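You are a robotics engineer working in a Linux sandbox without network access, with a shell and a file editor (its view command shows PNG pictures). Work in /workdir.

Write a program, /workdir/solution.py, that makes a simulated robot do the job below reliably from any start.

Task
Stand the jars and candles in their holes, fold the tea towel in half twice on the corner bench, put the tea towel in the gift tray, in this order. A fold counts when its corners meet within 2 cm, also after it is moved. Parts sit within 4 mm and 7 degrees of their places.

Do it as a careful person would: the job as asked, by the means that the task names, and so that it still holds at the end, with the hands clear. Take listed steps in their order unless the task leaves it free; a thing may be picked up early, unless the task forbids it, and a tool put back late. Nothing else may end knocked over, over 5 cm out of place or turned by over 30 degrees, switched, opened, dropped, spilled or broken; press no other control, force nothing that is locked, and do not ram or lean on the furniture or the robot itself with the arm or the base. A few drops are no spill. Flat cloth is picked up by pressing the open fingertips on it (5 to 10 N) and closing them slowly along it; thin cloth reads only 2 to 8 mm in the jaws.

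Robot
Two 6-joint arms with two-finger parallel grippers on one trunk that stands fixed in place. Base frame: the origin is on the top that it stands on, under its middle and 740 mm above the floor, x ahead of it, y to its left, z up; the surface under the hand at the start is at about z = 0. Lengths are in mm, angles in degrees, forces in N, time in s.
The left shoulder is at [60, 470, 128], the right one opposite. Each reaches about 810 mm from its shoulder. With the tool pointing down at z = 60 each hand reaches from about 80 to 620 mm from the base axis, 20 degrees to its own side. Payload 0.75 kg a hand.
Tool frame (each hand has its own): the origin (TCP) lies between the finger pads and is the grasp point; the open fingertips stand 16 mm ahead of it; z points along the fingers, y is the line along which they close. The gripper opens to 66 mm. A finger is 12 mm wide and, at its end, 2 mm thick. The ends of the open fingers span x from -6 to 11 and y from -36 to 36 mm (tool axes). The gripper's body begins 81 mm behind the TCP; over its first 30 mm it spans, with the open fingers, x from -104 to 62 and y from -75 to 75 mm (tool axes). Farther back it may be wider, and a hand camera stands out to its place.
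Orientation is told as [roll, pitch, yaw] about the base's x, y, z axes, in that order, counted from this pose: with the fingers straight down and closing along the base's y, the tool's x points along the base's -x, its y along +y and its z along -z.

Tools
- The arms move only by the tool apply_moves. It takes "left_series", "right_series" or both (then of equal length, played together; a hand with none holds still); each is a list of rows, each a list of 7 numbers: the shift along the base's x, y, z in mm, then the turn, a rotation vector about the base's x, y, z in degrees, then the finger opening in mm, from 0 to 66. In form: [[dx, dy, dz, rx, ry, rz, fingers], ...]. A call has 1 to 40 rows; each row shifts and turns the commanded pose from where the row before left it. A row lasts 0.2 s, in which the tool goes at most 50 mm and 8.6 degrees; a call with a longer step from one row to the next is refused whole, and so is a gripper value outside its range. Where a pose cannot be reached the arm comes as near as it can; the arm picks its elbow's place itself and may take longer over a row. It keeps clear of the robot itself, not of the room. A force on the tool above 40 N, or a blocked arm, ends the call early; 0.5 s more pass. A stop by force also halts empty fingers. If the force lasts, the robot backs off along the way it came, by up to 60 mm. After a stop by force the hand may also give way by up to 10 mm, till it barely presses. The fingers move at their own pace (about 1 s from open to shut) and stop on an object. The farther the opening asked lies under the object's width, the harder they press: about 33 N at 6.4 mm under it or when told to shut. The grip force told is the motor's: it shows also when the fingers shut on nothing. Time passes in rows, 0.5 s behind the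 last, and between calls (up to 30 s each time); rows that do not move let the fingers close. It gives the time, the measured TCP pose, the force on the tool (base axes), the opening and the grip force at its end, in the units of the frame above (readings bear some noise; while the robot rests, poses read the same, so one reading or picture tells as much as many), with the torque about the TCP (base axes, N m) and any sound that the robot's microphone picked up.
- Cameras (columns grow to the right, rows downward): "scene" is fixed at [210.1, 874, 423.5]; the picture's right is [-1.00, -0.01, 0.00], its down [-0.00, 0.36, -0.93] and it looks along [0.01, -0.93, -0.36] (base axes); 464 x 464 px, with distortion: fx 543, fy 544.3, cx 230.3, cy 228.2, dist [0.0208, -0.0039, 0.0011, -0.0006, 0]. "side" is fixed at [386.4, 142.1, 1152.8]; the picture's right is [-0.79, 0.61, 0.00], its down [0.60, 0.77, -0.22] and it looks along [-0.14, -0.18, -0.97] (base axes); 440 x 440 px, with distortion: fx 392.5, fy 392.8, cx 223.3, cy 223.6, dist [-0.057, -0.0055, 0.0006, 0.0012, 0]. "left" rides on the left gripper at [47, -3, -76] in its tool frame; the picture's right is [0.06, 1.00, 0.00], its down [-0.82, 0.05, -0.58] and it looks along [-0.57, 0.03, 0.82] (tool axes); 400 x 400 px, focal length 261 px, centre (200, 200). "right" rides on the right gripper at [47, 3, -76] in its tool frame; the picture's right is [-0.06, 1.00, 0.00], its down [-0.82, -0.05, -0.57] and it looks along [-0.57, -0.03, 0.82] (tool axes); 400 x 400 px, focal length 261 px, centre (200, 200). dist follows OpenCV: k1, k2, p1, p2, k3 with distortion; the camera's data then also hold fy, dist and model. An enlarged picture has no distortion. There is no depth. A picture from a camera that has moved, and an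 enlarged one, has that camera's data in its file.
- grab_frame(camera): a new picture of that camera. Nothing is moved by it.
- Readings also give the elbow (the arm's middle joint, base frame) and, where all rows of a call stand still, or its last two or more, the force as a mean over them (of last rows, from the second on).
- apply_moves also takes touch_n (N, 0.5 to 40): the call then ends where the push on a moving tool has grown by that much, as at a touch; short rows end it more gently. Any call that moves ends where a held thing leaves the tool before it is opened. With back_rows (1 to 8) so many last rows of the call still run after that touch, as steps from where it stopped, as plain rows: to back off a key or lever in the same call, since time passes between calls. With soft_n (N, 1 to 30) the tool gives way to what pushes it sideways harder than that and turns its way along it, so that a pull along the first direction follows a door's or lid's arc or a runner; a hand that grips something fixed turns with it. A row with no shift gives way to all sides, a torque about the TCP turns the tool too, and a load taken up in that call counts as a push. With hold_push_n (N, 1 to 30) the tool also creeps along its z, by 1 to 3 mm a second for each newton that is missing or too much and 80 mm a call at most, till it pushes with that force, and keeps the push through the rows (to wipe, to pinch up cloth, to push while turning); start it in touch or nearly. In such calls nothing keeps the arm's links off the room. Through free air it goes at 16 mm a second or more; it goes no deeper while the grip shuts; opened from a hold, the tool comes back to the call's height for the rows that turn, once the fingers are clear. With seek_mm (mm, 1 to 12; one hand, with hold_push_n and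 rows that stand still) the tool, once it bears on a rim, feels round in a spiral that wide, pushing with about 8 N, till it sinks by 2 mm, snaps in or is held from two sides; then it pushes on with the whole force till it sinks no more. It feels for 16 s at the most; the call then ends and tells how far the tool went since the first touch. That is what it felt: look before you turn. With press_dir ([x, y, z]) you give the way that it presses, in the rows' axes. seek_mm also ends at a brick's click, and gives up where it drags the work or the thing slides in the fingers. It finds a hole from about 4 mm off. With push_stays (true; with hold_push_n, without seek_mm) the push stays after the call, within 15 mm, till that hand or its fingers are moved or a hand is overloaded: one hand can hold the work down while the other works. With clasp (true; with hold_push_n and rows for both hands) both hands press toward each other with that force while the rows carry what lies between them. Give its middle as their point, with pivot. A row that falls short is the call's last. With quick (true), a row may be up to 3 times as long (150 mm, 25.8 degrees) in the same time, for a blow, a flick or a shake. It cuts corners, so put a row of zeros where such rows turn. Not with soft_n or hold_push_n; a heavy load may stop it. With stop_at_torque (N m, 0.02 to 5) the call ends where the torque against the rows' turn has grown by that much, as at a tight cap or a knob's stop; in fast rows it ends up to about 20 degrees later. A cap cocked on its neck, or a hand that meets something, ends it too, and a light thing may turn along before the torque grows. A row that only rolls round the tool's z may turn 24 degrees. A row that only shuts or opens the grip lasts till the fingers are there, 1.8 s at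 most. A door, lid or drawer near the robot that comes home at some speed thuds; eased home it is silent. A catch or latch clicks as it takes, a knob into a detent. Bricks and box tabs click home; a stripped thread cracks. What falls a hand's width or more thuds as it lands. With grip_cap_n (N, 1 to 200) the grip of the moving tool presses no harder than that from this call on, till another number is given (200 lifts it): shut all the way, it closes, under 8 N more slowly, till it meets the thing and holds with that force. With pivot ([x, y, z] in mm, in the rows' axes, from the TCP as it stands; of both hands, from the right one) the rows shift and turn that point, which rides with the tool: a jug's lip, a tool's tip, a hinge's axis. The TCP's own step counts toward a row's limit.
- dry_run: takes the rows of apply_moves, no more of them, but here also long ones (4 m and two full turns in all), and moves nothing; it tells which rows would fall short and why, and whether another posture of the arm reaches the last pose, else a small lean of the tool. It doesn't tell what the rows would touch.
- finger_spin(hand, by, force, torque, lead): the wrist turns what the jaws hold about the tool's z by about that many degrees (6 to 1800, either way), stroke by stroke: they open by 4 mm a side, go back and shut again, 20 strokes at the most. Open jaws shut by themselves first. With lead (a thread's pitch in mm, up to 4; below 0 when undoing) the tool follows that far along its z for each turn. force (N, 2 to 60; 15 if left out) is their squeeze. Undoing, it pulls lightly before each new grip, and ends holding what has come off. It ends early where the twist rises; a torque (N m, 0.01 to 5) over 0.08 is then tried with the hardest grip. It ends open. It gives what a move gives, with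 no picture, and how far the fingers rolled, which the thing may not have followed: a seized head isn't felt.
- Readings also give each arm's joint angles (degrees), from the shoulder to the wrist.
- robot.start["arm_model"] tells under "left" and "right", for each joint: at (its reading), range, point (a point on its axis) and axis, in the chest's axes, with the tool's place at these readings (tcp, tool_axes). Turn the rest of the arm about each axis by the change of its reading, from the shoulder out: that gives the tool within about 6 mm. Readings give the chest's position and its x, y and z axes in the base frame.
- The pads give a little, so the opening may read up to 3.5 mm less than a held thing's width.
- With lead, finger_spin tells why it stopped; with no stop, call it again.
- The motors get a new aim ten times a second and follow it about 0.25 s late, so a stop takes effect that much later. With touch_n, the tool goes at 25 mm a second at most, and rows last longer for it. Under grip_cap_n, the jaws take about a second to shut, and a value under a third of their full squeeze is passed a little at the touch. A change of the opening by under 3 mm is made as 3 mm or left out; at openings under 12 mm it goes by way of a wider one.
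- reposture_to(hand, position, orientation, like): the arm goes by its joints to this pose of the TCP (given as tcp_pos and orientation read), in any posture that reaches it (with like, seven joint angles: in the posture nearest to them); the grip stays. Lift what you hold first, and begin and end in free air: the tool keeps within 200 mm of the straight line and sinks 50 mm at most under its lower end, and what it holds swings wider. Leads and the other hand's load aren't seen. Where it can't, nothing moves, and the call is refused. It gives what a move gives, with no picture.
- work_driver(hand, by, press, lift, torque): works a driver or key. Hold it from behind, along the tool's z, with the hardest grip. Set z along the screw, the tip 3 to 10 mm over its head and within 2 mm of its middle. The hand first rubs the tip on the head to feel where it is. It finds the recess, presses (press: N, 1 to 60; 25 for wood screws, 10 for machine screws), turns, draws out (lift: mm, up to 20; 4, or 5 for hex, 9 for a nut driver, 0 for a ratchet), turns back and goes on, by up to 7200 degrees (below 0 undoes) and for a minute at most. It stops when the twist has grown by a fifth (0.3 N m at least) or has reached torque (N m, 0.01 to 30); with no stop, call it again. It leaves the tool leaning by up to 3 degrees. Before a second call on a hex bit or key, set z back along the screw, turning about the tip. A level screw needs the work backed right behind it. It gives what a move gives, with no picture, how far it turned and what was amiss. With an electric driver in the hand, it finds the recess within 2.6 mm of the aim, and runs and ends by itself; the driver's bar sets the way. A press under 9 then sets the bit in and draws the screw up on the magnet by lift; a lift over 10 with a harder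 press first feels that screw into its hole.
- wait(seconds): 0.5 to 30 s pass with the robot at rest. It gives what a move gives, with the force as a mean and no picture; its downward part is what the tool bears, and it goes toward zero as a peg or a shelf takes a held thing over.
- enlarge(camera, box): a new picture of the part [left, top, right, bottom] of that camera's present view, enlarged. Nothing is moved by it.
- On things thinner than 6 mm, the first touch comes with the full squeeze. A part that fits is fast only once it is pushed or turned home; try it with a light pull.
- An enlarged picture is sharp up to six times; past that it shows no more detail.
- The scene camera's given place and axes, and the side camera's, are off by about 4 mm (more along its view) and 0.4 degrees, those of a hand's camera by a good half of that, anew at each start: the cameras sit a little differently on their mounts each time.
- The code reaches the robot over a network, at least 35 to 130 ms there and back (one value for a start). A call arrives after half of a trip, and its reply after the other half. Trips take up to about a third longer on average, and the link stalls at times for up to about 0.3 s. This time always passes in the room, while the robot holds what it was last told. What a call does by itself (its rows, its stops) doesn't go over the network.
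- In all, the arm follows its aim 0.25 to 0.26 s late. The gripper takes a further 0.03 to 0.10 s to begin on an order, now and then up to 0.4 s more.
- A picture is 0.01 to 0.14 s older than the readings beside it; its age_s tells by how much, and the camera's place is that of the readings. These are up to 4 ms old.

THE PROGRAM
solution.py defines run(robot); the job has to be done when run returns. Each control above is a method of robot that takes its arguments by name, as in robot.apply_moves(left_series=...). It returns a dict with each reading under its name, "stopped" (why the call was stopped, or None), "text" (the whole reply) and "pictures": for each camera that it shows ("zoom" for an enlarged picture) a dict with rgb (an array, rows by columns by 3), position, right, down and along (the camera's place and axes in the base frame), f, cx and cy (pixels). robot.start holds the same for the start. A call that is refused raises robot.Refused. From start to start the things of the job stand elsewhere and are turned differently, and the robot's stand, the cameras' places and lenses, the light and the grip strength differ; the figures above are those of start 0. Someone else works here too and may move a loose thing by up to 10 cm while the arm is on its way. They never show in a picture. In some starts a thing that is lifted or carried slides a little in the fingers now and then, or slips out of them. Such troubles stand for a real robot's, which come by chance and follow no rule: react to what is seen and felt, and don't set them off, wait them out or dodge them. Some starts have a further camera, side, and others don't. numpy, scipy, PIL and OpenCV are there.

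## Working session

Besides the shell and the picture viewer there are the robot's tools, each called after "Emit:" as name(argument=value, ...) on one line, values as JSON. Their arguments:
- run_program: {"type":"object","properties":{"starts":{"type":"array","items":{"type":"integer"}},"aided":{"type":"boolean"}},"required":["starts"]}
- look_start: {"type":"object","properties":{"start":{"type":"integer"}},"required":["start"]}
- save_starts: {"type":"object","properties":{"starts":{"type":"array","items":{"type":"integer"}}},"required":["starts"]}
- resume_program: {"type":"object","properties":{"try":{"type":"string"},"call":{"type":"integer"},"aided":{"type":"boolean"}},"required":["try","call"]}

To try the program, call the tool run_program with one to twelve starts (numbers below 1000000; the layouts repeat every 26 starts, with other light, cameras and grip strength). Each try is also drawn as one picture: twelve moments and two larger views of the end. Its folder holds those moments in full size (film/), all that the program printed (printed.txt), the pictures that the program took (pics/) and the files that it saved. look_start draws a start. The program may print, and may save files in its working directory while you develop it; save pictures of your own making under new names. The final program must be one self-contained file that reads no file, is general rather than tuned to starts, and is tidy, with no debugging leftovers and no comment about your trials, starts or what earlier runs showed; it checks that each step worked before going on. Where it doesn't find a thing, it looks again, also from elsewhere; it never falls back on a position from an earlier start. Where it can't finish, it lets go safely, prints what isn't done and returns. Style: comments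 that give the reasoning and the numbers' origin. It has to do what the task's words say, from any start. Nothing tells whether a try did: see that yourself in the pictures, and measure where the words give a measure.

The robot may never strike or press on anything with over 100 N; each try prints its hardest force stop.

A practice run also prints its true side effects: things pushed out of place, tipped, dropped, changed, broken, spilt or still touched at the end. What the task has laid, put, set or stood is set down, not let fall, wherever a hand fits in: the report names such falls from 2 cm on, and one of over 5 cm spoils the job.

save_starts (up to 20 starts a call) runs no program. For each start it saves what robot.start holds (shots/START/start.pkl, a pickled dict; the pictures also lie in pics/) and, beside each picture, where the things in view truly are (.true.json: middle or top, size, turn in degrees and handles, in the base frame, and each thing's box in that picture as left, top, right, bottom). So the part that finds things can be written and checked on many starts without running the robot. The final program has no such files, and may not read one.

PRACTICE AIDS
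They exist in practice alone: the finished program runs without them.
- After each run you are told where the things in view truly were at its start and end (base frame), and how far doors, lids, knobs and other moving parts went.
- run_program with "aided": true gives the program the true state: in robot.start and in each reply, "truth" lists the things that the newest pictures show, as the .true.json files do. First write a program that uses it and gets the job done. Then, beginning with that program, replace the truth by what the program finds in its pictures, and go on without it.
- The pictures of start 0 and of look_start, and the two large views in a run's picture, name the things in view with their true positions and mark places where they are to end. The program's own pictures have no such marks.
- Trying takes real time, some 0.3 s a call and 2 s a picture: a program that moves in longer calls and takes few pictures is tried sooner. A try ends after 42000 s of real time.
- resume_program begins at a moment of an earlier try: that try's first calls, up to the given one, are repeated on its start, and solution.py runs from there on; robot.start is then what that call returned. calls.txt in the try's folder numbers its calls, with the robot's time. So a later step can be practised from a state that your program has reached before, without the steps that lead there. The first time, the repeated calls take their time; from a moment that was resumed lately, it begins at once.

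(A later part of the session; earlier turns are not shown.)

```bash
cd /workdir && cat src/10_core.py src/20_motion.py
```

```text
"""Packs the gift tray: jars and candles into their holes, then the tea towel, folded twice, into its bay.

All is found by the two hand cameras. The arms are soft and misread their own poses, so views of
the tray, whose shape is known, first tell how they err. The parts go from the board to the tray
from hand to hand. The towel is spread out, folded twice and carried over; it is measured after
each step, and is spread out anew if a fold is spoilt.
"""

from itertools import combinations, cycle, product

import numpy as np
import cv2
from scipy import ndimage
from scipy.spatial.transform import Rotation, Slerp

# All lengths are in mm, all angles in degrees, all places in the base frame.

LEFT, RIGHT = "left", "right"
HANDS = (LEFT, RIGHT)
SIDE = {LEFT: 1, RIGHT: -1}
OTHER = {LEFT: RIGHT, RIGHT: LEFT}
UP = np.array([0.0, 0.0, 1.0])


class Trouble(Exception):
    """A step did not work, and trying it again did not help."""


class Slip(Exception):
    """A hand missed the towel or lost it."""


# ---------------------------------------------------------------- geometry

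def vec(*parts):
    return np.hstack(parts).astype(float)


def on_bench(v):
    return vec(v[:2], 0)


def norm(v):
    return float(np.linalg.norm(v))


def unit(v):
    return np.asarray(v, float) / max(norm(v), 1e-9)


def wrap(angle):
    return (angle + 180.0) % 360.0 - 180.0


def heading(v):
    return float(np.degrees(np.arctan2(v[1], v[0])))


def toward(angle):
    return np.array([np.cos(np.radians(angle)), np.sin(np.radians(angle)), 0.0])


def turn(rotvec):
    return cv2.Rodrigues(np.radians(np.asarray(rotvec, float)))[0]


def rotvec(matrix):
    return Rotation.from_matrix(matrix).as_rotvec(degrees=True)


def turn_y(angle):
    return turn([0, angle, 0])


def turn_z(angle):
    return turn([0, 0, angle])


FINGERS_DOWN = np.diag([-1.0, 1.0, -1.0])


def tool_axes(yaw, lean=0.0):
    """Tool axes with the hand camera facing `yaw` and the fingers leaning that way by `lean`.

    The lean is about the closing line, so both fingertips stay at one height."""
    return turn_z(yaw) @ turn_y(-lean) @ FINGERS_DOWN


# ---------------------------------------------------------------- arm kinematics

# From robot.start["arm_model"]: the elbow lies 300 mm along and 60 mm ahead of the upper arm,
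# the wrist's middle 300 mm beyond it and the TCP 200 mm beyond that.
SHOULDER = {hand: vec(60, 470 * SIDE[hand], 128) for hand in HANDS}
UPPER_ARM, FOREARM, HAND_LENGTH = vec(60, 0, 300), 300.0, 200.0
FINGERTIP = 16.0
# The joints' ranges with a margin. The shoulder leans back by 28 degrees at most, which keeps
# the elbow off the wall and the cabinet; the wrist stays off its singular straight posture.
JOINT_LOW = vec(-40, -28, 19, -145, 12, -168)
JOINT_HIGH = vec(115, 67, 163, 145, 122, 168)


def links(hand, q):
    """The axes of each link, and the places of elbow, wrist and TCP, at joint angles q."""
    s = -SIDE[hand]
    frames = [turn_z(s * q[0])]
    for step in (turn_y(q[1]), turn_y(q[2]), turn_z(s * q[3]), turn_y(q[4]), turn_z(s * q[5])):
        frames.append(frames[-1] @ step)
    elbow = SHOULDER[hand] + frames[1] @ UPPER_ARM
    wrist = elbow + FOREARM * frames[2][:, 2]
    return frames, elbow, wrist, wrist + HAND_LENGTH * frames[5][:, 2]


def joints(hand, place, axes):
    """Joint angles (elbow up) for a TCP pose; beyond reach, those of the stretched arm."""
    s = -SIDE[hand]
    w = place - HAND_LENGTH * axes[:, 2] - SHOULDER[hand]
    upper = norm(UPPER_ARM)
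    bend = np.arccos(np.clip((w @ w - upper ** 2 - FOREARM ** 2) / (2 * upper * FOREARM), -1, 1))
    rise = np.arctan2(np.hypot(w[0], w[1]), w[2]) - np.arctan2(
        FOREARM * np.sin(bend), upper + FOREARM * np.cos(bend))
    q1 = np.degrees(rise - np.arctan2(UPPER_ARM[0], UPPER_ARM[2]))
    pitch = np.degrees(rise + bend)
    m = (turn_z(heading(w)) @ turn_y(pitch)).T @ axes
    return vec(s * heading(w), q1, pitch - q1, s * heading(m[:, 2]),
               np.degrees(np.arccos(np.clip(m[2, 2], -1, 1))), s * heading((-m[2, 0], m[2, 1])))


def joint_margin(hand, place, axes):
    """Degrees left to the nearest end of a joint's range; below 0 if out of reach."""
    q = joints(hand, place, axes)
    return float(min((q - JOINT_LOW).min(), (JOINT_HIGH - q).min()))


def overreach(hand, place, axes):
    """How far the wrist has to come level toward the shoulder for the arm to be 9 mm short of straight."""
    wrist = place - HAND_LENGTH * axes[:, 2] - SHOULDER[hand]
    return max(norm(wrist[:2]) - np.sqrt(max(597 ** 2 - wrist[2] ** 2, 0)), 0)


def within_reach(hand, place, axes):
    """The pose, drawn in by its overreach."""
    outward = unit(on_bench(place - HAND_LENGTH * axes[:, 2] - SHOULDER[hand]))
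    return place - overreach(hand, place, axes) * outward, axes


def joint_lag(hand, q):
    """How far each joint's command stands from the joint: by weight, and either way by friction.

    Fitted to resting readings: both grow with the lever of the links that a joint carries."""
    frames, *places = links(hand, q)
    elbow, wrist, tcp = ((place - SHOULDER[hand]) @ frames[0][:, 0] / 400 for place in places)
    outer = 0.77 * wrist + 0.23 * tcp
    sag = vec(0, 0.45 * elbow + 0.9 * outer, 0.55 * (outer - elbow), 0, 0, 0)
    return -sag, vec(0.1, 0.42, 0.1, 0.06, 0.2, 0.08) + vec(0, 0.47, 0.8, 0, 0, 0) * abs(sag)


# The hand as balls (x, y, z, radius) in tool axes, from the given sizes and from pictures: one shut
# finger from its tip on; then the rail, motor, hand camera, the wide mount opposite to it, and wrist.
FINGER_BALLS = np.array([[4, 1, 8, 9], [2, 10, -15, 17], [-2, 17, -42, 25]], float)
HAND_BALLS = np.array([[-10, 55, -75, 38], [-10, -55, -75, 38], [-12, 0, -80, 38], [-15, 0, -115, 42],
                       [48, 0, -78, 18], [-65, 0, -120, 25], [-100, 0, -110, 28], [0, 0, -160, 45],
                       [0, 0, -200, 45]], float)
# The trunk: a post 100 mm high, and a mast that leans back from it.
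TRUNK_BALLS = np.array([[0, 0, z, 52] for z in (10, 45, 80)] + [[-0.3 * z, 0, 100 + z, 28] for z in range(30, 500, 35)])


def arm_balls(hand, place, axes, opening):
    _, elbow, wrist, _ = links(hand, joints(hand, place, axes))
    finger = FINGER_BALLS + [0, opening / 2, 0, 0]
    own = np.vstack([finger, finger * [1, -1, 1, 1], HAND_BALLS])
    forearm = [vec(wrist + share * (elbow - wrist), 35) for share in np.linspace(0.15, 1, 7)]
    return np.vstack([np.c_[place + own[:, :3] @ axes.T, own[:, 3]], forearm])


def ball_gap(these, those):
    return float((np.linalg.norm(these[:, None, :3] - those[:, :3], axis=2) - these[:, 3:] - those[:, 3]).min())


def clearance(poses, opening=66.0):
    """The least gap that arms in these poses leave to each other and to the trunk."""
    balls = [arm_balls(hand, *pose, opening) for hand, pose in poses.items()]
    return min(ball_gap(these, those) for these, those in combinations(balls + [TRUNK_BALLS], 2))


# ---------------------------------------------------------------- moving

ROW_TIME, ROW_TURN, MAX_ROWS = 0.2, 7.8, 40


def parked(hand):
    return vec(300, 330 * SIDE[hand], 280), tool_axes(0)


class Arm:
    """One arm: its last reading, and how far each joint's command stands ahead of it (its play).

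    The command itself is never told. For each joint, a Kalman filter over the play and the
    friction's size learns both from where the free arm comes to rest."""

    def __init__(self, hand):
        self.hand = hand
        self.play, self.friction = np.zeros(6), np.ones(6)
        self.doubt = np.tile(np.diag([1.0, 0.25 ** 2]), (6, 1, 1))
        self.asked_opening = None
        self.bias = PoseBias(hand)

    def read(self, reply):
        get = lambda name: reply[f"{self.hand}_{name}"]
        self.read_place = vec(get("tcp_pos"))
        self.read_axes = Rotation.from_euler("xyz", get("orientation"), degrees=True).as_matrix() @ FINGERS_DOWN
        self.force = vec(get("wrist_force"))
        # The elbow is straight at a reading of 11 degrees.
        self.turned_over = get("joint angles")[3] < 11
        self.opening = get("opening")
        self.grip = get("grasp_force")
        if self.asked_opening is None:
            self.asked_opening = 0.0 if self.grip > 5 else min(self.opening, 66.0)

    @property
    def pose(self):
        return self.bias.true_pose(self.read_place, self.read_axes)

    @property
    def place(self):
        return self.pose[0]

    @property
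    def axes(self):
        return self.pose[1]

    def command(self, q):
        frames, _, _, tcp = links(self.hand, q + joint_lag(self.hand, q)[0] + self.play)
        return tcp, frames[5]

    def rows(self, poses, opening):
        """Rows that take the arm through `poses` (as read), with the joints' lag allowed for."""
        q = joints(self.hand, self.read_place, self.read_axes)
        place, axes = self.command(q)
        rows, play = [], self.play
        for pose in poses:
            next_q = joints(self.hand, *pose)
            friction = joint_lag(self.hand, next_q)[1] * self.friction
            self.play = np.clip(self.play + 5 * (next_q - q), -friction, friction)
            next_place, next_axes = self.command(next_q)
            rows.append(vec(next_place - place, rotvec(next_axes @ axes.T), opening).tolist())
            q, place, axes = next_q, next_place, next_axes
        self.play = play
        return rows

    def moved(self, rows, reply, bearing):
        """Takes a move's reply; what the rows asked and the joints did not follow is their play."""
        before = expected = joints(self.hand, self.read_place, self.read_axes)
        place, axes = self.command(before)
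        for row in rows:
            place, axes = place + row[:3], turn(row[3:6]) @ axes
            asked = joints(self.hand, place, axes)
            weight, friction = joint_lag(self.hand, expected)
            way = np.clip((asked - weight - expected) / (friction * self.friction), -1, 1)
            expected = asked - weight - way * friction * self.friction
        self.read(reply)
        self.asked_opening = rows[-1][6]
        q = joints(self.hand, self.read_place, self.read_axes)
        weight, friction = joint_lag(self.hand, q)
        self.play = asked - q - weight
        if reply["stopped"] or f"{self.hand} hand out of reach" in reply["text"]:
            self.play = np.clip(-weight, -friction, friction)
        elif not bearing:
            self.doubt[:, 0, 0] += (0.15 * friction) ** 2 * (abs(q - before).sum() / 20 + 0.1)
            for j in range(6):
                if abs(q[j] - before[j]) > 0.08 and abs(way[j]) > 0.9:
                    self.learn_play(j, np.sign(way[j]) * friction[j])
                elif abs(self.play[j]) > friction[j] * self.friction[j]:
                    self.learn_play(j, np.sign(self.play[j]) * friction[j])

    def learn_play(self, j, edge):
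        """Joint j was dragged along, so its play is truly at this edge of the friction's band."""
        slopes, noise = vec(1, edge), (0.3 * abs(edge) + 0.02) ** 2
        surprise = self.play[j] - edge * self.friction[j]
        if surprise ** 2 > 6 * (slopes @ self.doubt[j] @ slopes + noise):
            # The robot has shifted the command by itself, as it does to keep up a push.
            self.doubt[j, 0, 0] += 25 * surprise ** 2
        gain = self.doubt[j] @ slopes / (slopes @ self.doubt[j] @ slopes + noise)
        self.doubt[j] -= np.outer(gain, slopes @ self.doubt[j])
        self.play[j] -= gain[0] * surprise
        self.friction[j] = np.clip(self.friction[j] + gain[1] * surprise, 0.4, 1.8)


class Body:
    """Moves the two arms along straight lines between true poses."""

    def __init__(self, robot):
        self.robot = robot
        self.arm = {hand: Arm(hand) for hand in HANDS}
        for arm in self.arm.values():
            arm.read(robot.start)

    def apply(self, series, bearing=False, **options):
        """Plays rows for one hand or both; gives why they were stopped, or None.

        `bearing` tells that the move ends against something, which says nothing about friction."""
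        parts = np.max([[np.ceil(max(norm(row[:3]) / 49.5, norm(row[3:6]) / 8.5, 1)) for row in rows]
                        for rows in series.values()], axis=0).astype(int).tolist()
        series = {hand: [[v / n for v in row[:6]] + row[6:] for row, n in zip(rows, parts) for _ in range(n)]
                  for hand, rows in series.items()}
        count = len(next(iter(series.values())))
        for first in range(0, count, MAX_ROWS):
            part = {hand: rows[first:first + MAX_ROWS] for hand, rows in series.items()}
            reply = self.robot.apply_moves(**{f"{hand}_series": rows for hand, rows in part.items()}, **options)
            for hand, arm in self.arm.items():
                if hand in part:
                    arm.moved(part[hand], reply, bearing or "hold_push_n" in options)
                else:
                    arm.read(reply)
            self.reply = reply
            if reply["stopped"]:
                return reply["stopped"]
        return None

    def follow(self, paths, speed=220.0, opening=None, rest=1, **options):
        """Takes each hand in `paths` through its list of (place, axes), the hands in step."""
        knots = {}
        for hand, path in paths.items():
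            arm = self.arm[hand]
            places, axes = zip((arm.read_place, arm.read_axes), *(arm.bias.read_pose(*pose) for pose in path))
            knots[hand] = np.array(places), Rotation.from_matrix(np.array(axes))
        length = np.max([np.maximum(np.linalg.norm(np.diff(places, axis=0), axis=1) / (speed * ROW_TIME),
                                    np.degrees((turns[1:] * turns[:-1].inv()).magnitude()) / ROW_TURN)
                         for places, turns in knots.values()], axis=0)
        times = vec(0, np.cumsum(np.maximum(length, 1e-3)))
        ticks = np.linspace(0, times[-1], int(np.ceil(times[-1])) + 1)[1:]
        series = {}
        for hand, (places, turns) in knots.items():
            arm = self.arm[hand]
            poses = zip(np.array([np.interp(ticks, times, column) for column in places.T]).T,
                        Slerp(times, turns)(ticks).as_matrix())
            asked = arm.asked_opening if opening is None else opening
            series[hand] = arm.rows(poses, asked) + [[0] * 6 + [asked]] * rest
        return self.apply(series, **options)

    def move(self, hand, place, axes=None, **options):
        axes = self.arm[hand].axes if axes is None else axes
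        return self.follow({hand: [(vec(place), axes)]}, **options)

    def route(self, hand, goal, height, spread):
        """Up to `height`, outward by `spread`, by the joints to the same beside the goal, and in to it."""
        ends = [within_reach(hand, vec(place[:2], height), axes) if place[2] < height else (place, axes)
                for place, axes in (self.arm[hand].pose, goal)]
        floor = min(place[2] for place, _ in ends)
        aside = [joints(hand, place + [0, SIDE[hand] * spread, 0], axes) for place, axes in ends]
        between = [links(hand, q) for q in np.linspace(*aside, 14)]
        between = [(vec(tcp[:2], max(tcp[2], floor)), frames[5]) for frames, _, _, tcp in between]
        return [ends[0]] + between + [ends[1], goal]

    def routes(self, goals, height):
        """The most direct routes for the hands in `goals` on which the arms keep apart.

        If need be, they use up the 15 mm by which the hands' balls are too large."""
        still = {hand: self.arm[hand].pose for hand in HANDS if hand not in goals}
        for gap, (spread, lift) in product((20, 0, -15), ((0, 0), (70, 0), (150, 0), (150, 120), (240, 120))):
            paths = {hand: self.route(hand, goal, height + lift, spread) for hand, goal in goals.items()}
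            gaps = [clearance({**still, **dict(zip(paths, poses))}, 40) for poses in zip(*paths.values())]
            if min(gaps) >= min(gap, gaps[0] - 3, gaps[-1] - 3):
                return paths
        raise Trouble("the arms are in each other's way")

    def restore_elbow(self, hand):
        """Brings back an elbow that has turned over at full stretch, which no row can do."""
        arm = self.arm[hand]
        place, axes = within_reach(hand, arm.read_place + 30 * UP, arm.read_axes)
        arm.read(self.robot.reposture_to(
            hand=hand, position=place.tolist(), like=np.insert(joints(hand, place, axes), 2, 0).tolist(),
            orientation=Rotation.from_matrix(axes @ FINGERS_DOWN).as_euler("xyz", degrees=True).tolist()))
        arm.play = np.zeros(6)

    def travel(self, goals, height=150.0, **options):
        """Moves to the poses in `goals`, not sideways below `height`.

        Up there the joints go straight to their goal, so no joint leaves its range on the way.
        A row that brushes the end of the reach ends its call; the rest is then planned anew."""
        for _ in range(3):
            stopped = self.follow(self.routes(goals, height), **options)
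            if stuck := [hand for hand in goals if self.arm[hand].turned_over and self.arm[hand].place[2] > 80]:
                for hand in stuck:
                    self.restore_elbow(hand)
            elif stopped or all(norm(self.arm[hand].place - pose[0]) < 25 for hand, pose in goals.items()):
                break
        return stopped

    def park(self, hands=HANDS, **options):
        return self.travel({hand: parked(hand) for hand in hands}, **options)

    def settle(self, goals, tolerance=2.0, tries=3, **options):
        """Moves to the poses in `goals` and takes up what the soft joints leave over."""
        for _ in range(tries):
            stopped = self.follow({hand: [pose] for hand, pose in goals.items()}, rest=1, **options)
            goals = {hand: pose for hand, pose in goals.items()
                     if norm(self.arm[hand].place - pose[0]) > tolerance}
            if stopped or not goals:
                return stopped
        return None

    def shift(self, shifts, rows=1, **options):
        """Shifts the command as it stands, as is needed while a hand bears on something."""
        return self.apply({hand: [vec(vec(by) / rows, 0, 0, 0, self.arm[hand].asked_opening).tolist()] * rows
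                           for hand, by in shifts.items()}, **options)

    def fingers(self, hands, openings, **options):
        return self.apply({hand: [[0] * 6 + [float(o)] for o in openings] for hand in hands}, **options)
```

```bash
cd /workdir && cat src/85_fold.py src/88_stow.py
```

```text
# ---------------------------------------------------------------- folding

# Half the size of the towel after one fold and after two: across the stripes, and along them.
HALF_SIZE, QUARTER_SIZE = vec(WIDTH / 2, LENGTH / 4), vec(WIDTH / 4, LENGTH / 4)


class Flap:
    """The hands' poses for the second fold, which turns the near side of the half over to the far one.

    `place` tells where the cloth lies that is so far along from the crease and across from the near
    edge; `angle` points across; `shifts` tell how far beside that each hand sees it. The fingers are
    rolled toward the cloth that hangs from them."""

    # How far along, and how deep, each hand holds the edge.
    GRIPS = {LEFT: (165, 28), RIGHT: (9, 20)}

    def __init__(self, place, angle, shifts=None):
        self.angle = angle
        self.place = lambda hand, along, across: place(along, across) + (shifts[hand] if shifts else 0)

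    def right(self, along, across, height, roll, lean=25):
        return tipped(RIGHT, self.place(RIGHT, along, across) + height * UP, self.angle, roll, [lean])

    def under(self, along, across, height=4, opening=66, roll=55):
        """The left hand with one finger under the edge."""
        return tipped(LEFT, self.place(LEFT, along, across) + height * UP, self.angle, roll, [25], opening)

    def swung(self, angle, height=None, beyond=0, opening=0, last_roll=-32):
        """Both hands with the edge swung over by that angle.

        The cloth's bend takes 10 mm off the way, and the grips draw the edge 2 mm toward the crease."""
        poses = {}
        # The left hand stands up early on the way, or its wrist would pass through the straight posture.
        for hand, first_roll, leans in ((LEFT, 45, (25, 14, 18, 30)), (RIGHT, 10, (25, 28, 32, 35))):
            along, depth = self.GRIPS[hand]
            start, end = self.place(hand, along, depth), self.place(hand, along + 2, WIDTH - depth)
            out, up, _ = toward(angle)
            place = start + (1 - out) / 2 * (end - start) + (beyond - 10 * angle / 180) * toward(self.angle)
            poses[hand] = tipped(hand, place + (height or 10 + 0.4 * up * norm(end - start)) * UP, self.angle,
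                                 np.interp(angle, (0, 90, 180), (first_roll, 0, last_roll)),
                                 np.interp(angle, (0, 30, 75, 180), leans) + np.arange(0, 19, 2), opening)
        return poses

    def raised_edge(self):
        """The right hand holding the edge up, and the left one about to reach under it."""
        return {RIGHT: self.right(17, 24, 33, -15, 30), LEFT: self.under(50, -10)}

    def wiping(self):
        """The open fingers' way off the edge, on which the upper ones smooth it down."""
        return [self.swung(180, height, beyond, 20, roll) for height, beyond, roll in (
            (12, 22, -32), (10, 30, -1), (10, 52, -1), (70, 55, -1))]

    def key_steps(self):
        return [{RIGHT: self.right(9, 2, 2, 5, 15)}, self.raised_edge(), {LEFT: self.under(165, 28, opening=50)},
                *map(self.swung, (15, 30, 45, 90)), self.swung(180, 11), *self.wiping()]


class Folder(Spreader):
    """Folds the flat towel twice."""

    def stretch(self, spots, by):
        """Presses the two hands on these spots and moves them apart by that much, as measured."""
        out = {hand: unit(spots[hand] - spots[OTHER[hand]]) for hand in HANDS}
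        if not self.press_on({hand: [spots[hand], spots[hand] + by / 2 * out[hand]] for hand in HANDS}, 5):
            return
        goals = {hand: self.tip(hand) @ out[hand] + by / 2 for hand in HANDS}
        for _ in range(4):
            left = {hand: max(goals[hand] - self.tip(hand) @ out[hand], 0) for hand in HANDS}
            if sum(left.values()) < 1:
                break
            self.body.shift({hand: left[hand] * out[hand] for hand in HANDS}, rows=3, hold_push_n=5)
        self.lift_off(HANDS)

    def unshear(self, layers):
        """Takes out the shear by which the towel's ends would miss each other; gives its layers, or None.

        The weave keeps a shear even as it hangs. A pull along the shorter diagonal undoes it
        between the fingers; the first 4 mm of the pull spring back. The aim lies 8 mm to the side that
        makes up for the longer way which the outer layer has to go round the second fold."""
        shear = lambda: np.radians(np.mean([layer.shear for layer in layers.values()]))
        first, far = shear(), max(min(layer.own[:, 0].max() for layer in layers.values()) - 15, 212)
        for _ in range(3):
            miss = first * LENGTH + (shear() - first) * (far - 20) + 8
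            if abs(miss) < 6:
                break
            us = {LEFT: 20, RIGHT: far} if miss > 0 else {LEFT: far, RIGHT: 20}
            self.stretch({hand: layers[hand].at(us[hand], 115 * SIDE[hand]) for hand in HANDS}, 4 + 0.85 * abs(miss))
            if not (layers := self.flat_layers(self.look())):
                break
        return layers

    def fold_across(self, layers):
        """The first fold: hangs the towel from its middle line and lays it down away from the robot; gives its middle.

        The far half, with the kink left from spreading, comes to lie below."""
        edges = {hand: layers[hand].at(LENGTH / 2 + 1, SIDE[hand] * WIDTH / 2) for hand in HANDS}
        ways = lambda: {hand: self.edge_grips(edges[hand], -SIDE[hand] * layers[hand].v) for hand in HANDS}
        above = {hand: lifted(path[0], 90) for hand, path in self.site.best_ways(ways(), PINCH)[0].items()}
        shifts = self.sight(above, layers, edges)
        edges = {hand: edges[hand] + shifts[hand] for hand in HANDS}
        if not (poses := self.take_up(ways(), again=0)):
            raise Slip
        ridge, across = (edges[LEFT] + edges[RIGHT]) / 2, unit(edges[LEFT] - edges[RIGHT])
        spans = {hand: (0, (place + axes @ TIP - ridge) @ across + SIDE[hand]) for hand, (place, axes) in poses.items()}
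        ahead = toward(self.lane_angle)
        start = (ridge - self.lane_middle) @ ahead
        pose = lambda place, roll=0: self.facing_poses(place, spans, roll)
        # The hems meet the bench at a height of 182, on a gentle slope, so that even curled corners trail
        # and do not tuck under. The fingers end tipped toward the cloth, so that the ridge is laid flat too.
        laying = lambda middle: [pose(middle + along * ahead + height * UP, roll) for along, height, roll in (
            (-190, 215, 0), (-188, 192, 0), (-140, 177, 0), (-95, 158, 0), (-62, 137, 0), (-30, 108, 0),
            (15, 62, 0), (50, 30, -20), (80, 14, -45), (103, 36, -45))]
        middles = [self.in_lane(along, across) for along in range(-45, 46, 10) for across in range(-24, 25, 6)]
        costs = self.site.crowding(middles, self.lane_angle + 90, HALF_SIZE + [6, 10]) + [
            0.01 * norm(middle - self.in_lane(-10, 0)) for middle in middles]
        middle = cheapest(middles, costs, lambda middle: self.site.lack(laying(middle)[:1] + laying(middle)[-3:], 24))
        steps = laying(middle)
        self.carry([pose(self.in_lane(start, 0, 150)), pose(self.in_lane(start, 0, 215)), steps[0]], speed=110, rest=4)
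        self.carry(steps[1:-1], speed=100)
        self.body.fingers(HANDS, [24])
        self.carry([steps[-1], pose(middle + 103 * ahead + 100 * UP, -10)], speed=100)
        return middle

    def measure_half(self, middle, angle):
        """The half that should lie there, with its open end to the left of `angle`."""
        picture = self.look_over(LEFT, rectangle(middle, angle, HALF_SIZE + 20, 3))
        cloth = Cloth([picture], 4.0)
        top = top_layer(cloth, toward(angle - 90))
        return top and Half(top, cloth)

    def measure_quarter(self, middle, angle, hand=LEFT, height=6.0):
        """The folded towel that should lie there, with its open end to the left of `angle`."""
        picture = self.look_over(hand, rectangle(middle, angle, QUARTER_SIZE + 30, 3))
        cloth = Cloth([picture], height)
        return Quarter(cloth, angle) if cloth.mask.any() else None

    def slide_to(self, half, start, goal, handles):
        """Presses both hands on the folded towel and draws it from one pose to another."""
        way = self.site.way_for(half, start, goal, handles)
        # The fingers part a little as they go, which keeps the cloth between them taut.
        return self.drag({hand: [middle + turn_z(angle) @ (handle + 5 * i / len(way) * unit(handle)) + 3 * UP
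                                 for i, (middle, angle) in enumerate(way)] for hand, handle in handles.items()},
                         vec([wrap(angle - start[1]) for _, angle in way]))

    def flap_lack(self, middle, angle):
        """How far the hands fall short of making the second fold on a half that lies so."""
        def place(along, across):
            return middle + turn_z(angle) @ vec(vec(across, along) - HALF_SIZE, 0)

        return self.site.lack(Flap(place, angle).key_steps(), 40)

    def turn_half(self, half):
        """Turns the half so that a stripe faces the robot, where the hands can fold it; gives it, or None."""
        poses = [(vec(x, y, 0), angle)
                 for x in range(270, 371, 10) for y in range(-20, 221, 10) for angle in range(-30, 31, 5)]
        costs = [self.site.crowding(middle, angle, HALF_SIZE + [0, 15])
                 + 0.03 * abs(angle - 5) + 0.01 * norm(middle - [315, 60, 0]) for middle, angle in poses]
        goal = cheapest(poses, costs, lambda pose: max(self.flap_lack(pose[0], pose[1] + off) for off in (-6, 6)))
        # At these corners the fingers pull most of the cloth after them, and push little ahead.
        handles = {hand: SIDE[hand] * vec(100, 62, 0) for hand in HANDS}
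        for _ in range(3):
            start = half.middle, half.angle
            half = self.measure_half(*(goal if self.slide_to(HALF_SIZE, start, goal, handles) else start))
            if not half or self.flap_lack(half.middle, half.angle) < 4:
                return half
        return None

    def fold_once(self, strict):
        """Spreads the towel and folds it in half; gives the half, or None. If `strict`, it has to leave a margin."""
        layers = self.unshear(self.spread())
        half = layers and self.measure_half(self.fold_across(layers), self.lane_angle + 90)
        return None if half and strict and not half.true else half

    def close_toward(self, hands, openings, way, push):
        """Narrows the jaws step by step, so that the finger on that side stays put; gives why it stopped, or None."""
        rows = [vec(way * (before - after) / 2, 0, 0, 0, after).tolist()
                for before, after in zip(openings, openings[1:])]
        return self.body.apply({hand: rows for hand in hands}, hold_push_n=push)

    def sweep(self, poses, opening, inward):
        """Grips an edge: one finger stays on the cloth while the other sweeps in along the bench."""
        self.touch_down(poses, opening, 6)
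        if self.close_toward(poses, [*range(opening, 11, -4), 0], inward, 6):
            self.body.fingers(poses, [0, 0])
        if self.empty(poses):
            raise Slip

    def fold_over(self, half, roll):
        """The second fold: takes the near edge at both ends and turns it over.

        The right hand sweeps the edge up at the crease, where the layers are one. That opens
        the way for a finger of the left hand, which runs along under both layers to the corner."""
        body, top = self.body, half.top
        layers = dict.fromkeys(HANDS, top)
        shifts = self.sight(Flap(half.at, half.angle).swung(90, 90), layers,
                            {hand: half.at(along, depth) for hand, (along, depth) in Flap.GRIPS.items()})
        flap = Flap(half.at, half.angle, shifts)
        self.sweep({RIGHT: flap.right(9, 2, 2, roll, 15)}, 40, top.v)
        poses = flap.raised_edge()
        self.carry([{RIGHT: poses[RIGHT]}], speed=80)
        # Wide open, the upper finger comes down well above the raised edge and beyond it.
        body.travel({LEFT: flap.under(100, -20, 50)}, opening=66, height=100)
        self.come_down({LEFT: poses[LEFT]})
        self.carry([{LEFT: flap.under(50, 30)}], speed=60)
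        self.carry([{LEFT: flap.under(110, 30), RIGHT: flap.right(9, 20, 20, 10)}], speed=60, rest=0)
        self.carry([{LEFT: flap.under(165, 28)}], speed=60)
        for opening, roll in ((53, 55), (40, 53), (30, 50), (20, 47), (12, 45), (0, 45)):
            self.carry([{LEFT: flap.under(165, 28, 5, opening, roll)}], opening=opening, rest=0)
        body.fingers([LEFT], [0, 0])
        if self.empty(HANDS):
            raise Slip
        self.carry([flap.swung(angle) for angle in range(15, 91, 15)], speed=100, rest=2)
        views = self.views()
        near_side = [flap.place(LEFT, *spot) for spot in product(range(90, 190, 4), range(0, 80, 4))]
        if views[LEFT].at(views[LEFT].ink, np.array(near_side)).mean() > 0.03:
            # The lower layer has stayed behind, so the upper one is laid back on it.
            self.carry([flap.swung(60), flap.swung(30), flap.swung(0, 8)], speed=100)
            self.carry([flap.swung(0, 8, 0, 24)], opening=24)
            self.carry([flap.swung(0, 8, -40, 24), flap.swung(0, 70, -45, 24)], speed=50)
            raise Slip
        # Lifting the edge drags the far side by up to 25 mm, so the landing is aimed anew.
        far_side = {hand: half.at(along, WIDTH - depth) for hand, (along, depth) in Flap.GRIPS.items()}
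        seen = self.shifts_seen(views, layers, far_side, 30)
        flap = Flap(half.at, half.angle, {hand: shifts[hand] if seen[hand] is None else seen[hand] for hand in HANDS})
        self.carry([flap.swung(angle) for angle in range(105, 151, 15)], speed=100, rest=0)
        self.carry([flap.swung(165), flap.swung(180, 11)], speed=60)
        self.carry([flap.swung(180, 11, 0, 20)], opening=20)
        self.carry(flap.wiping(), speed=50)

    def draw_top_over(self, quarter, hand, height, roll):
        """Pins the uncovered lower layers with one fingertip, while the other draws the top layer toward it."""
        # The top layer turns about the middle of its crease, so this part of it moves 15 degrees toward that end.
        way, opening = turn_z(-15) @ quarter.out, int(min(quarter.uncovered + 20, 38))
        pin = quarter.edge + min(quarter.uncovered - 4, 20) * quarter.out + (height - 3) * UP
        ways = [(abs(lean), [tipped(hand, pin - (opening / 2 + 1) * way, heading(-way), roll, [lean], side=side)])
                for lean in range(-10, 41, 10) for side in (1, -1)]
        place, axes = self.site.best_ways({hand: ways}, 14)[0][hand][0]
        self.body.travel({hand: (place + 70 * UP, axes)}, opening=66, height=140)
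        if (shift := self.view(hand, height).shift_from(quarter.cloth, quarter.edge)) is not None:
            self.touch_down({hand: (place + shift, axes)}, opening, 6)
            self.close_toward([hand], [*range(opening, 16, -4), 13], way, 6)
            self.lift_off([hand])

    def square_up(self, middle, angle, hand=LEFT, height=6.0):
        """Draws the top layer of the folded towel there over the others, if it ends short; gives the towel, or None."""
        # Both fingertips bear at a roll of some 4 degrees; the hand's true roll is searched for around that.
        for roll in (4, 3, 5.5, 1.5, 7, None):
            quarter = self.measure_quarter(middle, angle, hand, height)
            if roll is None or not (quarter and 11 < quarter.uncovered < 50):
                return quarter
            self.draw_top_over(quarter, hand, height, roll)
            middle = quarter.middle

    def fold_again(self, half):
        """Makes the second fold, as long as there is a neat half to make it on; gives the result, or None."""
        # Two layers call for a roll of 5 degrees in the sweep, but the hand's true roll is only known to 3 or 4.
        for roll in (5, 3.5, 7.5, 2, 10):
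            if half and half.neat and self.flap_lack(half.middle, half.angle) >= 4:
                half = self.turn_half(half)
            if not (half and half.neat):
                break
            try:
                self.fold_over(half, roll)
                return self.square_up(half.at(LENGTH / 4, 3 * WIDTH / 4), half.angle)
            except Slip:
                self.set_down()
                half = self.measure_half(half.middle, half.angle)
        return None


# ---------------------------------------------------------------- putting the towel in the tray

class Scoop:
    """The hands' poses for taking the folded towel by the middle of the end that has the creases.

    `edge` is that middle and `angle` points from there along the towel. The right hand keeps its
    lean from first to last, so that the towel hangs square from it."""

    DEPTH, LEAN = 22, 20
    # Along and above `edge`. The hem is drawn in over the bay's rim, which bends all layers to trail,
    # so that none tucks under; from then on the towel is kept just taut.
    LAYING = ((265, 270), (265, 200), (225, 178), (185, 165), (150, 153), (112, 130), (80, 94), (48, 48), (25, 19))

    def __init__(self, edge, angle):
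        self.edge, self.angle = edge, angle

    def left(self, along, inside, height, roll, lean):
        """The left hand that far inside the second fold, which lies 70 mm beside the middle."""
        place = self.edge + along * toward(self.angle) + (70 - inside) * toward(self.angle + 90) + height * UP
        return {LEFT: tipped(LEFT, place, self.angle, roll, [lean])}

    def right(self, along, height, roll, opening=0):
        place = self.edge + along * toward(self.angle) + height * UP
        return {RIGHT: tipped(RIGHT, place, self.angle, roll, [self.LEAN], opening)}

    def at_corner(self, bite, opening):
        """One finger `bite` inside the crease; the roll brings the other down beside the stack, onto the bench."""
        return self.left(bite - opening / 2, 11, 3, 9, 15)

    def raised(self, bite, height=42):
        return self.left(bite, 17, height, -15, 35)

    def under(self, along, height=5, opening=66):
        return self.right(along, height, 52, opening)

    def entry(self, along):
        """The right hand near the raised corner, where the gap under the towel is widest."""
        return Scoop(self.edge + 20 * toward(self.angle + 90), self.angle).under(along)

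    def lifting(self):
        """Up and over the towel, so that it is hardly dragged."""
        return [self.right(*step) for step in (
            (32, 22, 46), (42, 36, 40), (58, 68, 35), (75, 100, 30), (75, 165, 25), (50, 270, 20))]

    def taking(self):
        return [self.at_corner(26, 44), self.raised(26) | self.entry(-12), self.under(self.DEPTH), *self.lifting()]

    def layings(self):
        """Ways to lay the towel down, as (cost, poses): best from far out, and with the held end laid flat.

        The last pose draws the fingers off it."""
        for hem, first_roll, last_roll in product((265, 250, 235), (0, 15, 30, 45), (30, 20, 10, 0)):
            rolls = np.interp(range(len(self.LAYING)), (1, 4, 7), (first_roll, first_roll / 2, last_roll))
            # Rolled fingers hold the hem out by 0.6 mm for each degree. It must not come down on the arm's own foot.
            poses = [self.right(min(along, hem - 0.6 * roll), height, roll)[RIGHT]
                     for (along, height), roll in zip(self.LAYING, rolls)]
            poses.append(self.right(25 - 1.1 * last_roll, 85, last_roll)[RIGHT])
            line = self.edge + hem * toward(self.angle) + np.linspace(-70, 70, 9)[:, None] * toward(self.angle + 90)
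            gap = box_distance((line - SHOULDER[RIGHT])[:, :2], vec(102, 102)).min()
            yield 0.4 * (265 - hem) + 0.2 * first_roll + 0.4 * (30 - last_roll) + 3 * max(35 - gap, 0), poses


class Packer(Folder):
    """Carries the folded towel into the tray's bay."""

    def laying(self):
        """The right hand's best poses for laying the towel in the bay, either way round.

        The open corners tend to land 4 mm far out, and must not come to lie on the rim."""
        tray = self.eyes.tray
        ways = [way for angle in (tray.pose[2], tray.pose[2] + 180)
                for way in Scoop(tray.to_base(BAY_MIDDLE, 0) + turn_z(angle) @ vec(-LENGTH / 4, 4, 0), angle).layings()]
        return [{RIGHT: pose} for pose in self.site.best_ways({RIGHT: ways}, 10)[0][RIGHT]]

    def scoop_lack(self, middle, angle):
        """How far the hands fall short of taking up a folded towel that lies so."""
        return self.site.lack(Scoop(middle - LENGTH / 4 * toward(angle + 90), angle + 90).taking(), 50)

    def turn_quarter(self, quarter):
        """Turns the folded towel so that its creases face the robot, where the hands can take it; gives it, or None."""
        poses = [(vec(x, y, 0), angle)
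                 for x in range(300, 441, 10) for y in range(-60, 121, 10) for angle in range(-100, -39, 5)]
        costs = [self.site.crowding(middle, angle, QUARTER_SIZE + 10)
                 + 0.03 * abs(angle + 90) + 0.01 * norm(middle - quarter.middle) for middle, angle in poses]
        # The cloth lags behind the fingers' turn by some 10 degrees.
        goal = cheapest(poses, costs, lambda pose: max(self.scoop_lack(pose[0], pose[1] + off) for off in (0, 12)))
        handles = {hand: SIDE[hand] * vec(-35, 70, 0) for hand in HANDS}
        for _ in range(3):
            if not quarter or self.scoop_lack(quarter.middle, quarter.angle) < 3:
                return quarter
            start = quarter.middle, quarter.angle
            quarter = self.measure_quarter(*(goal if self.slide_to(QUARTER_SIZE, start, goal, handles) else start))
        return None

    def take_quarter(self, quarter, bite):
        """Takes all four layers in the right hand; gives the scoop.

        A finger only pushes a flat crease ahead of it. So the left hand first raises the corner
        at which all layers are one, and the finger goes in below."""
        body, angle, opening = self.body, quarter.angle + 90, bite + 18
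        by_corner = lambda corner: Scoop(corner - 70 * toward(angle + 90), angle)
        above = lifted(by_corner(quarter.corner).at_corner(bite, opening)[LEFT], 70)
        body.travel({LEFT: above}, opening=66, height=120)
        if (shift := self.view(LEFT).shift_from(quarter.cloth, quarter.corner)) is None:
            raise Slip
        corner, scoop = by_corner(quarter.corner + shift), Scoop(quarter.crease + shift, angle)
        self.sweep(corner.at_corner(bite, opening), opening, toward(angle))
        self.carry([corner.raised(bite)], speed=80)
        body.travel(scoop.under(-25, 50), opening=66, height=100)
        self.come_down(scoop.entry(-12))
        self.carry([scoop.entry(scoop.DEPTH), scoop.under(scoop.DEPTH)], speed=60)
        self.carry([scoop.under(scoop.DEPTH, 8) | corner.raised(bite, 30)], speed=60, rest=0)
        for opening in (53, 40, 30, 20, 12, 0):
            self.carry([scoop.under(scoop.DEPTH, 8, opening)], opening=opening, rest=0)
        body.fingers([RIGHT], [0, 0])
        # Four layers read 3 mm or more, the upper two alone 2.5 mm or less.
        if body.arm[RIGHT].opening < 2.75:
            self.carry([scoop.under(scoop.DEPTH, 8, 30)], opening=30)
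            self.carry([scoop.under(-20, 8, 30), scoop.under(-30, 70, 30)], speed=60)
            self.carry([corner.left(16, 11, 10, 3, 15)], speed=60)
            raise Slip
        body.fingers([LEFT], [24])
        self.carry([corner.left(24, -10, 90, -15, 35)], speed=100)
        body.park([LEFT])
        return scoop

    def lay_in_bay(self, scoop, steps):
        self.carry(scoop.lifting(), speed=100)
        if self.body.travel(steps[0], speed=140, rest=4):
            raise Slip
        self.carry(steps[1:-1], speed=90)
        self.body.fingers([RIGHT], [24])
        self.carry(steps[-1:], speed=60)

    def neat_in_bay(self):
        """Looks at the towel in the bay and squares it up; says whether it lies there folded."""
        tray = self.eyes.tray
        middle = tray.to_base(BAY_MIDDLE, 0)
        quarter = self.square_up(middle, tray.pose[2] - 90, RIGHT, 12.0)
        return bool(quarter) and not quarter.spoilt and norm(quarter.middle - middle) < 40

    def stow(self, quarter):
        """Puts the towel in the bay, as long as it lies neatly folded on the bench; says whether that worked."""
        # A deeper bite gathers an arch even where the corner does not curl up, but draws the upper crease in.
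        for bite in (26, 29, 32, 26, 38):
            quarter = quarter and quarter.neat and self.turn_quarter(quarter)
            if not (quarter and quarter.neat):
                break
            locate_tray(self.body, self.eyes)
            steps = self.laying()
            try:
                self.lay_in_bay(self.take_quarter(quarter, bite), steps)
                return self.neat_in_bay()
            except Slip:
                self.set_down()
                quarter = self.measure_quarter(quarter.middle, quarter.angle)
        return False

    def fold_and_stow(self):
        """Folds the towel and puts it in the bay; whatever spoils a fold, it is spread out anew."""
        for attempt in range(6):
            try:
                if self.stow(self.fold_again(self.fold_once(strict=attempt < 3))):
                    return
            except Slip:
                self.set_down()
        raise Trouble("the tea towel cannot be folded neatly")
```

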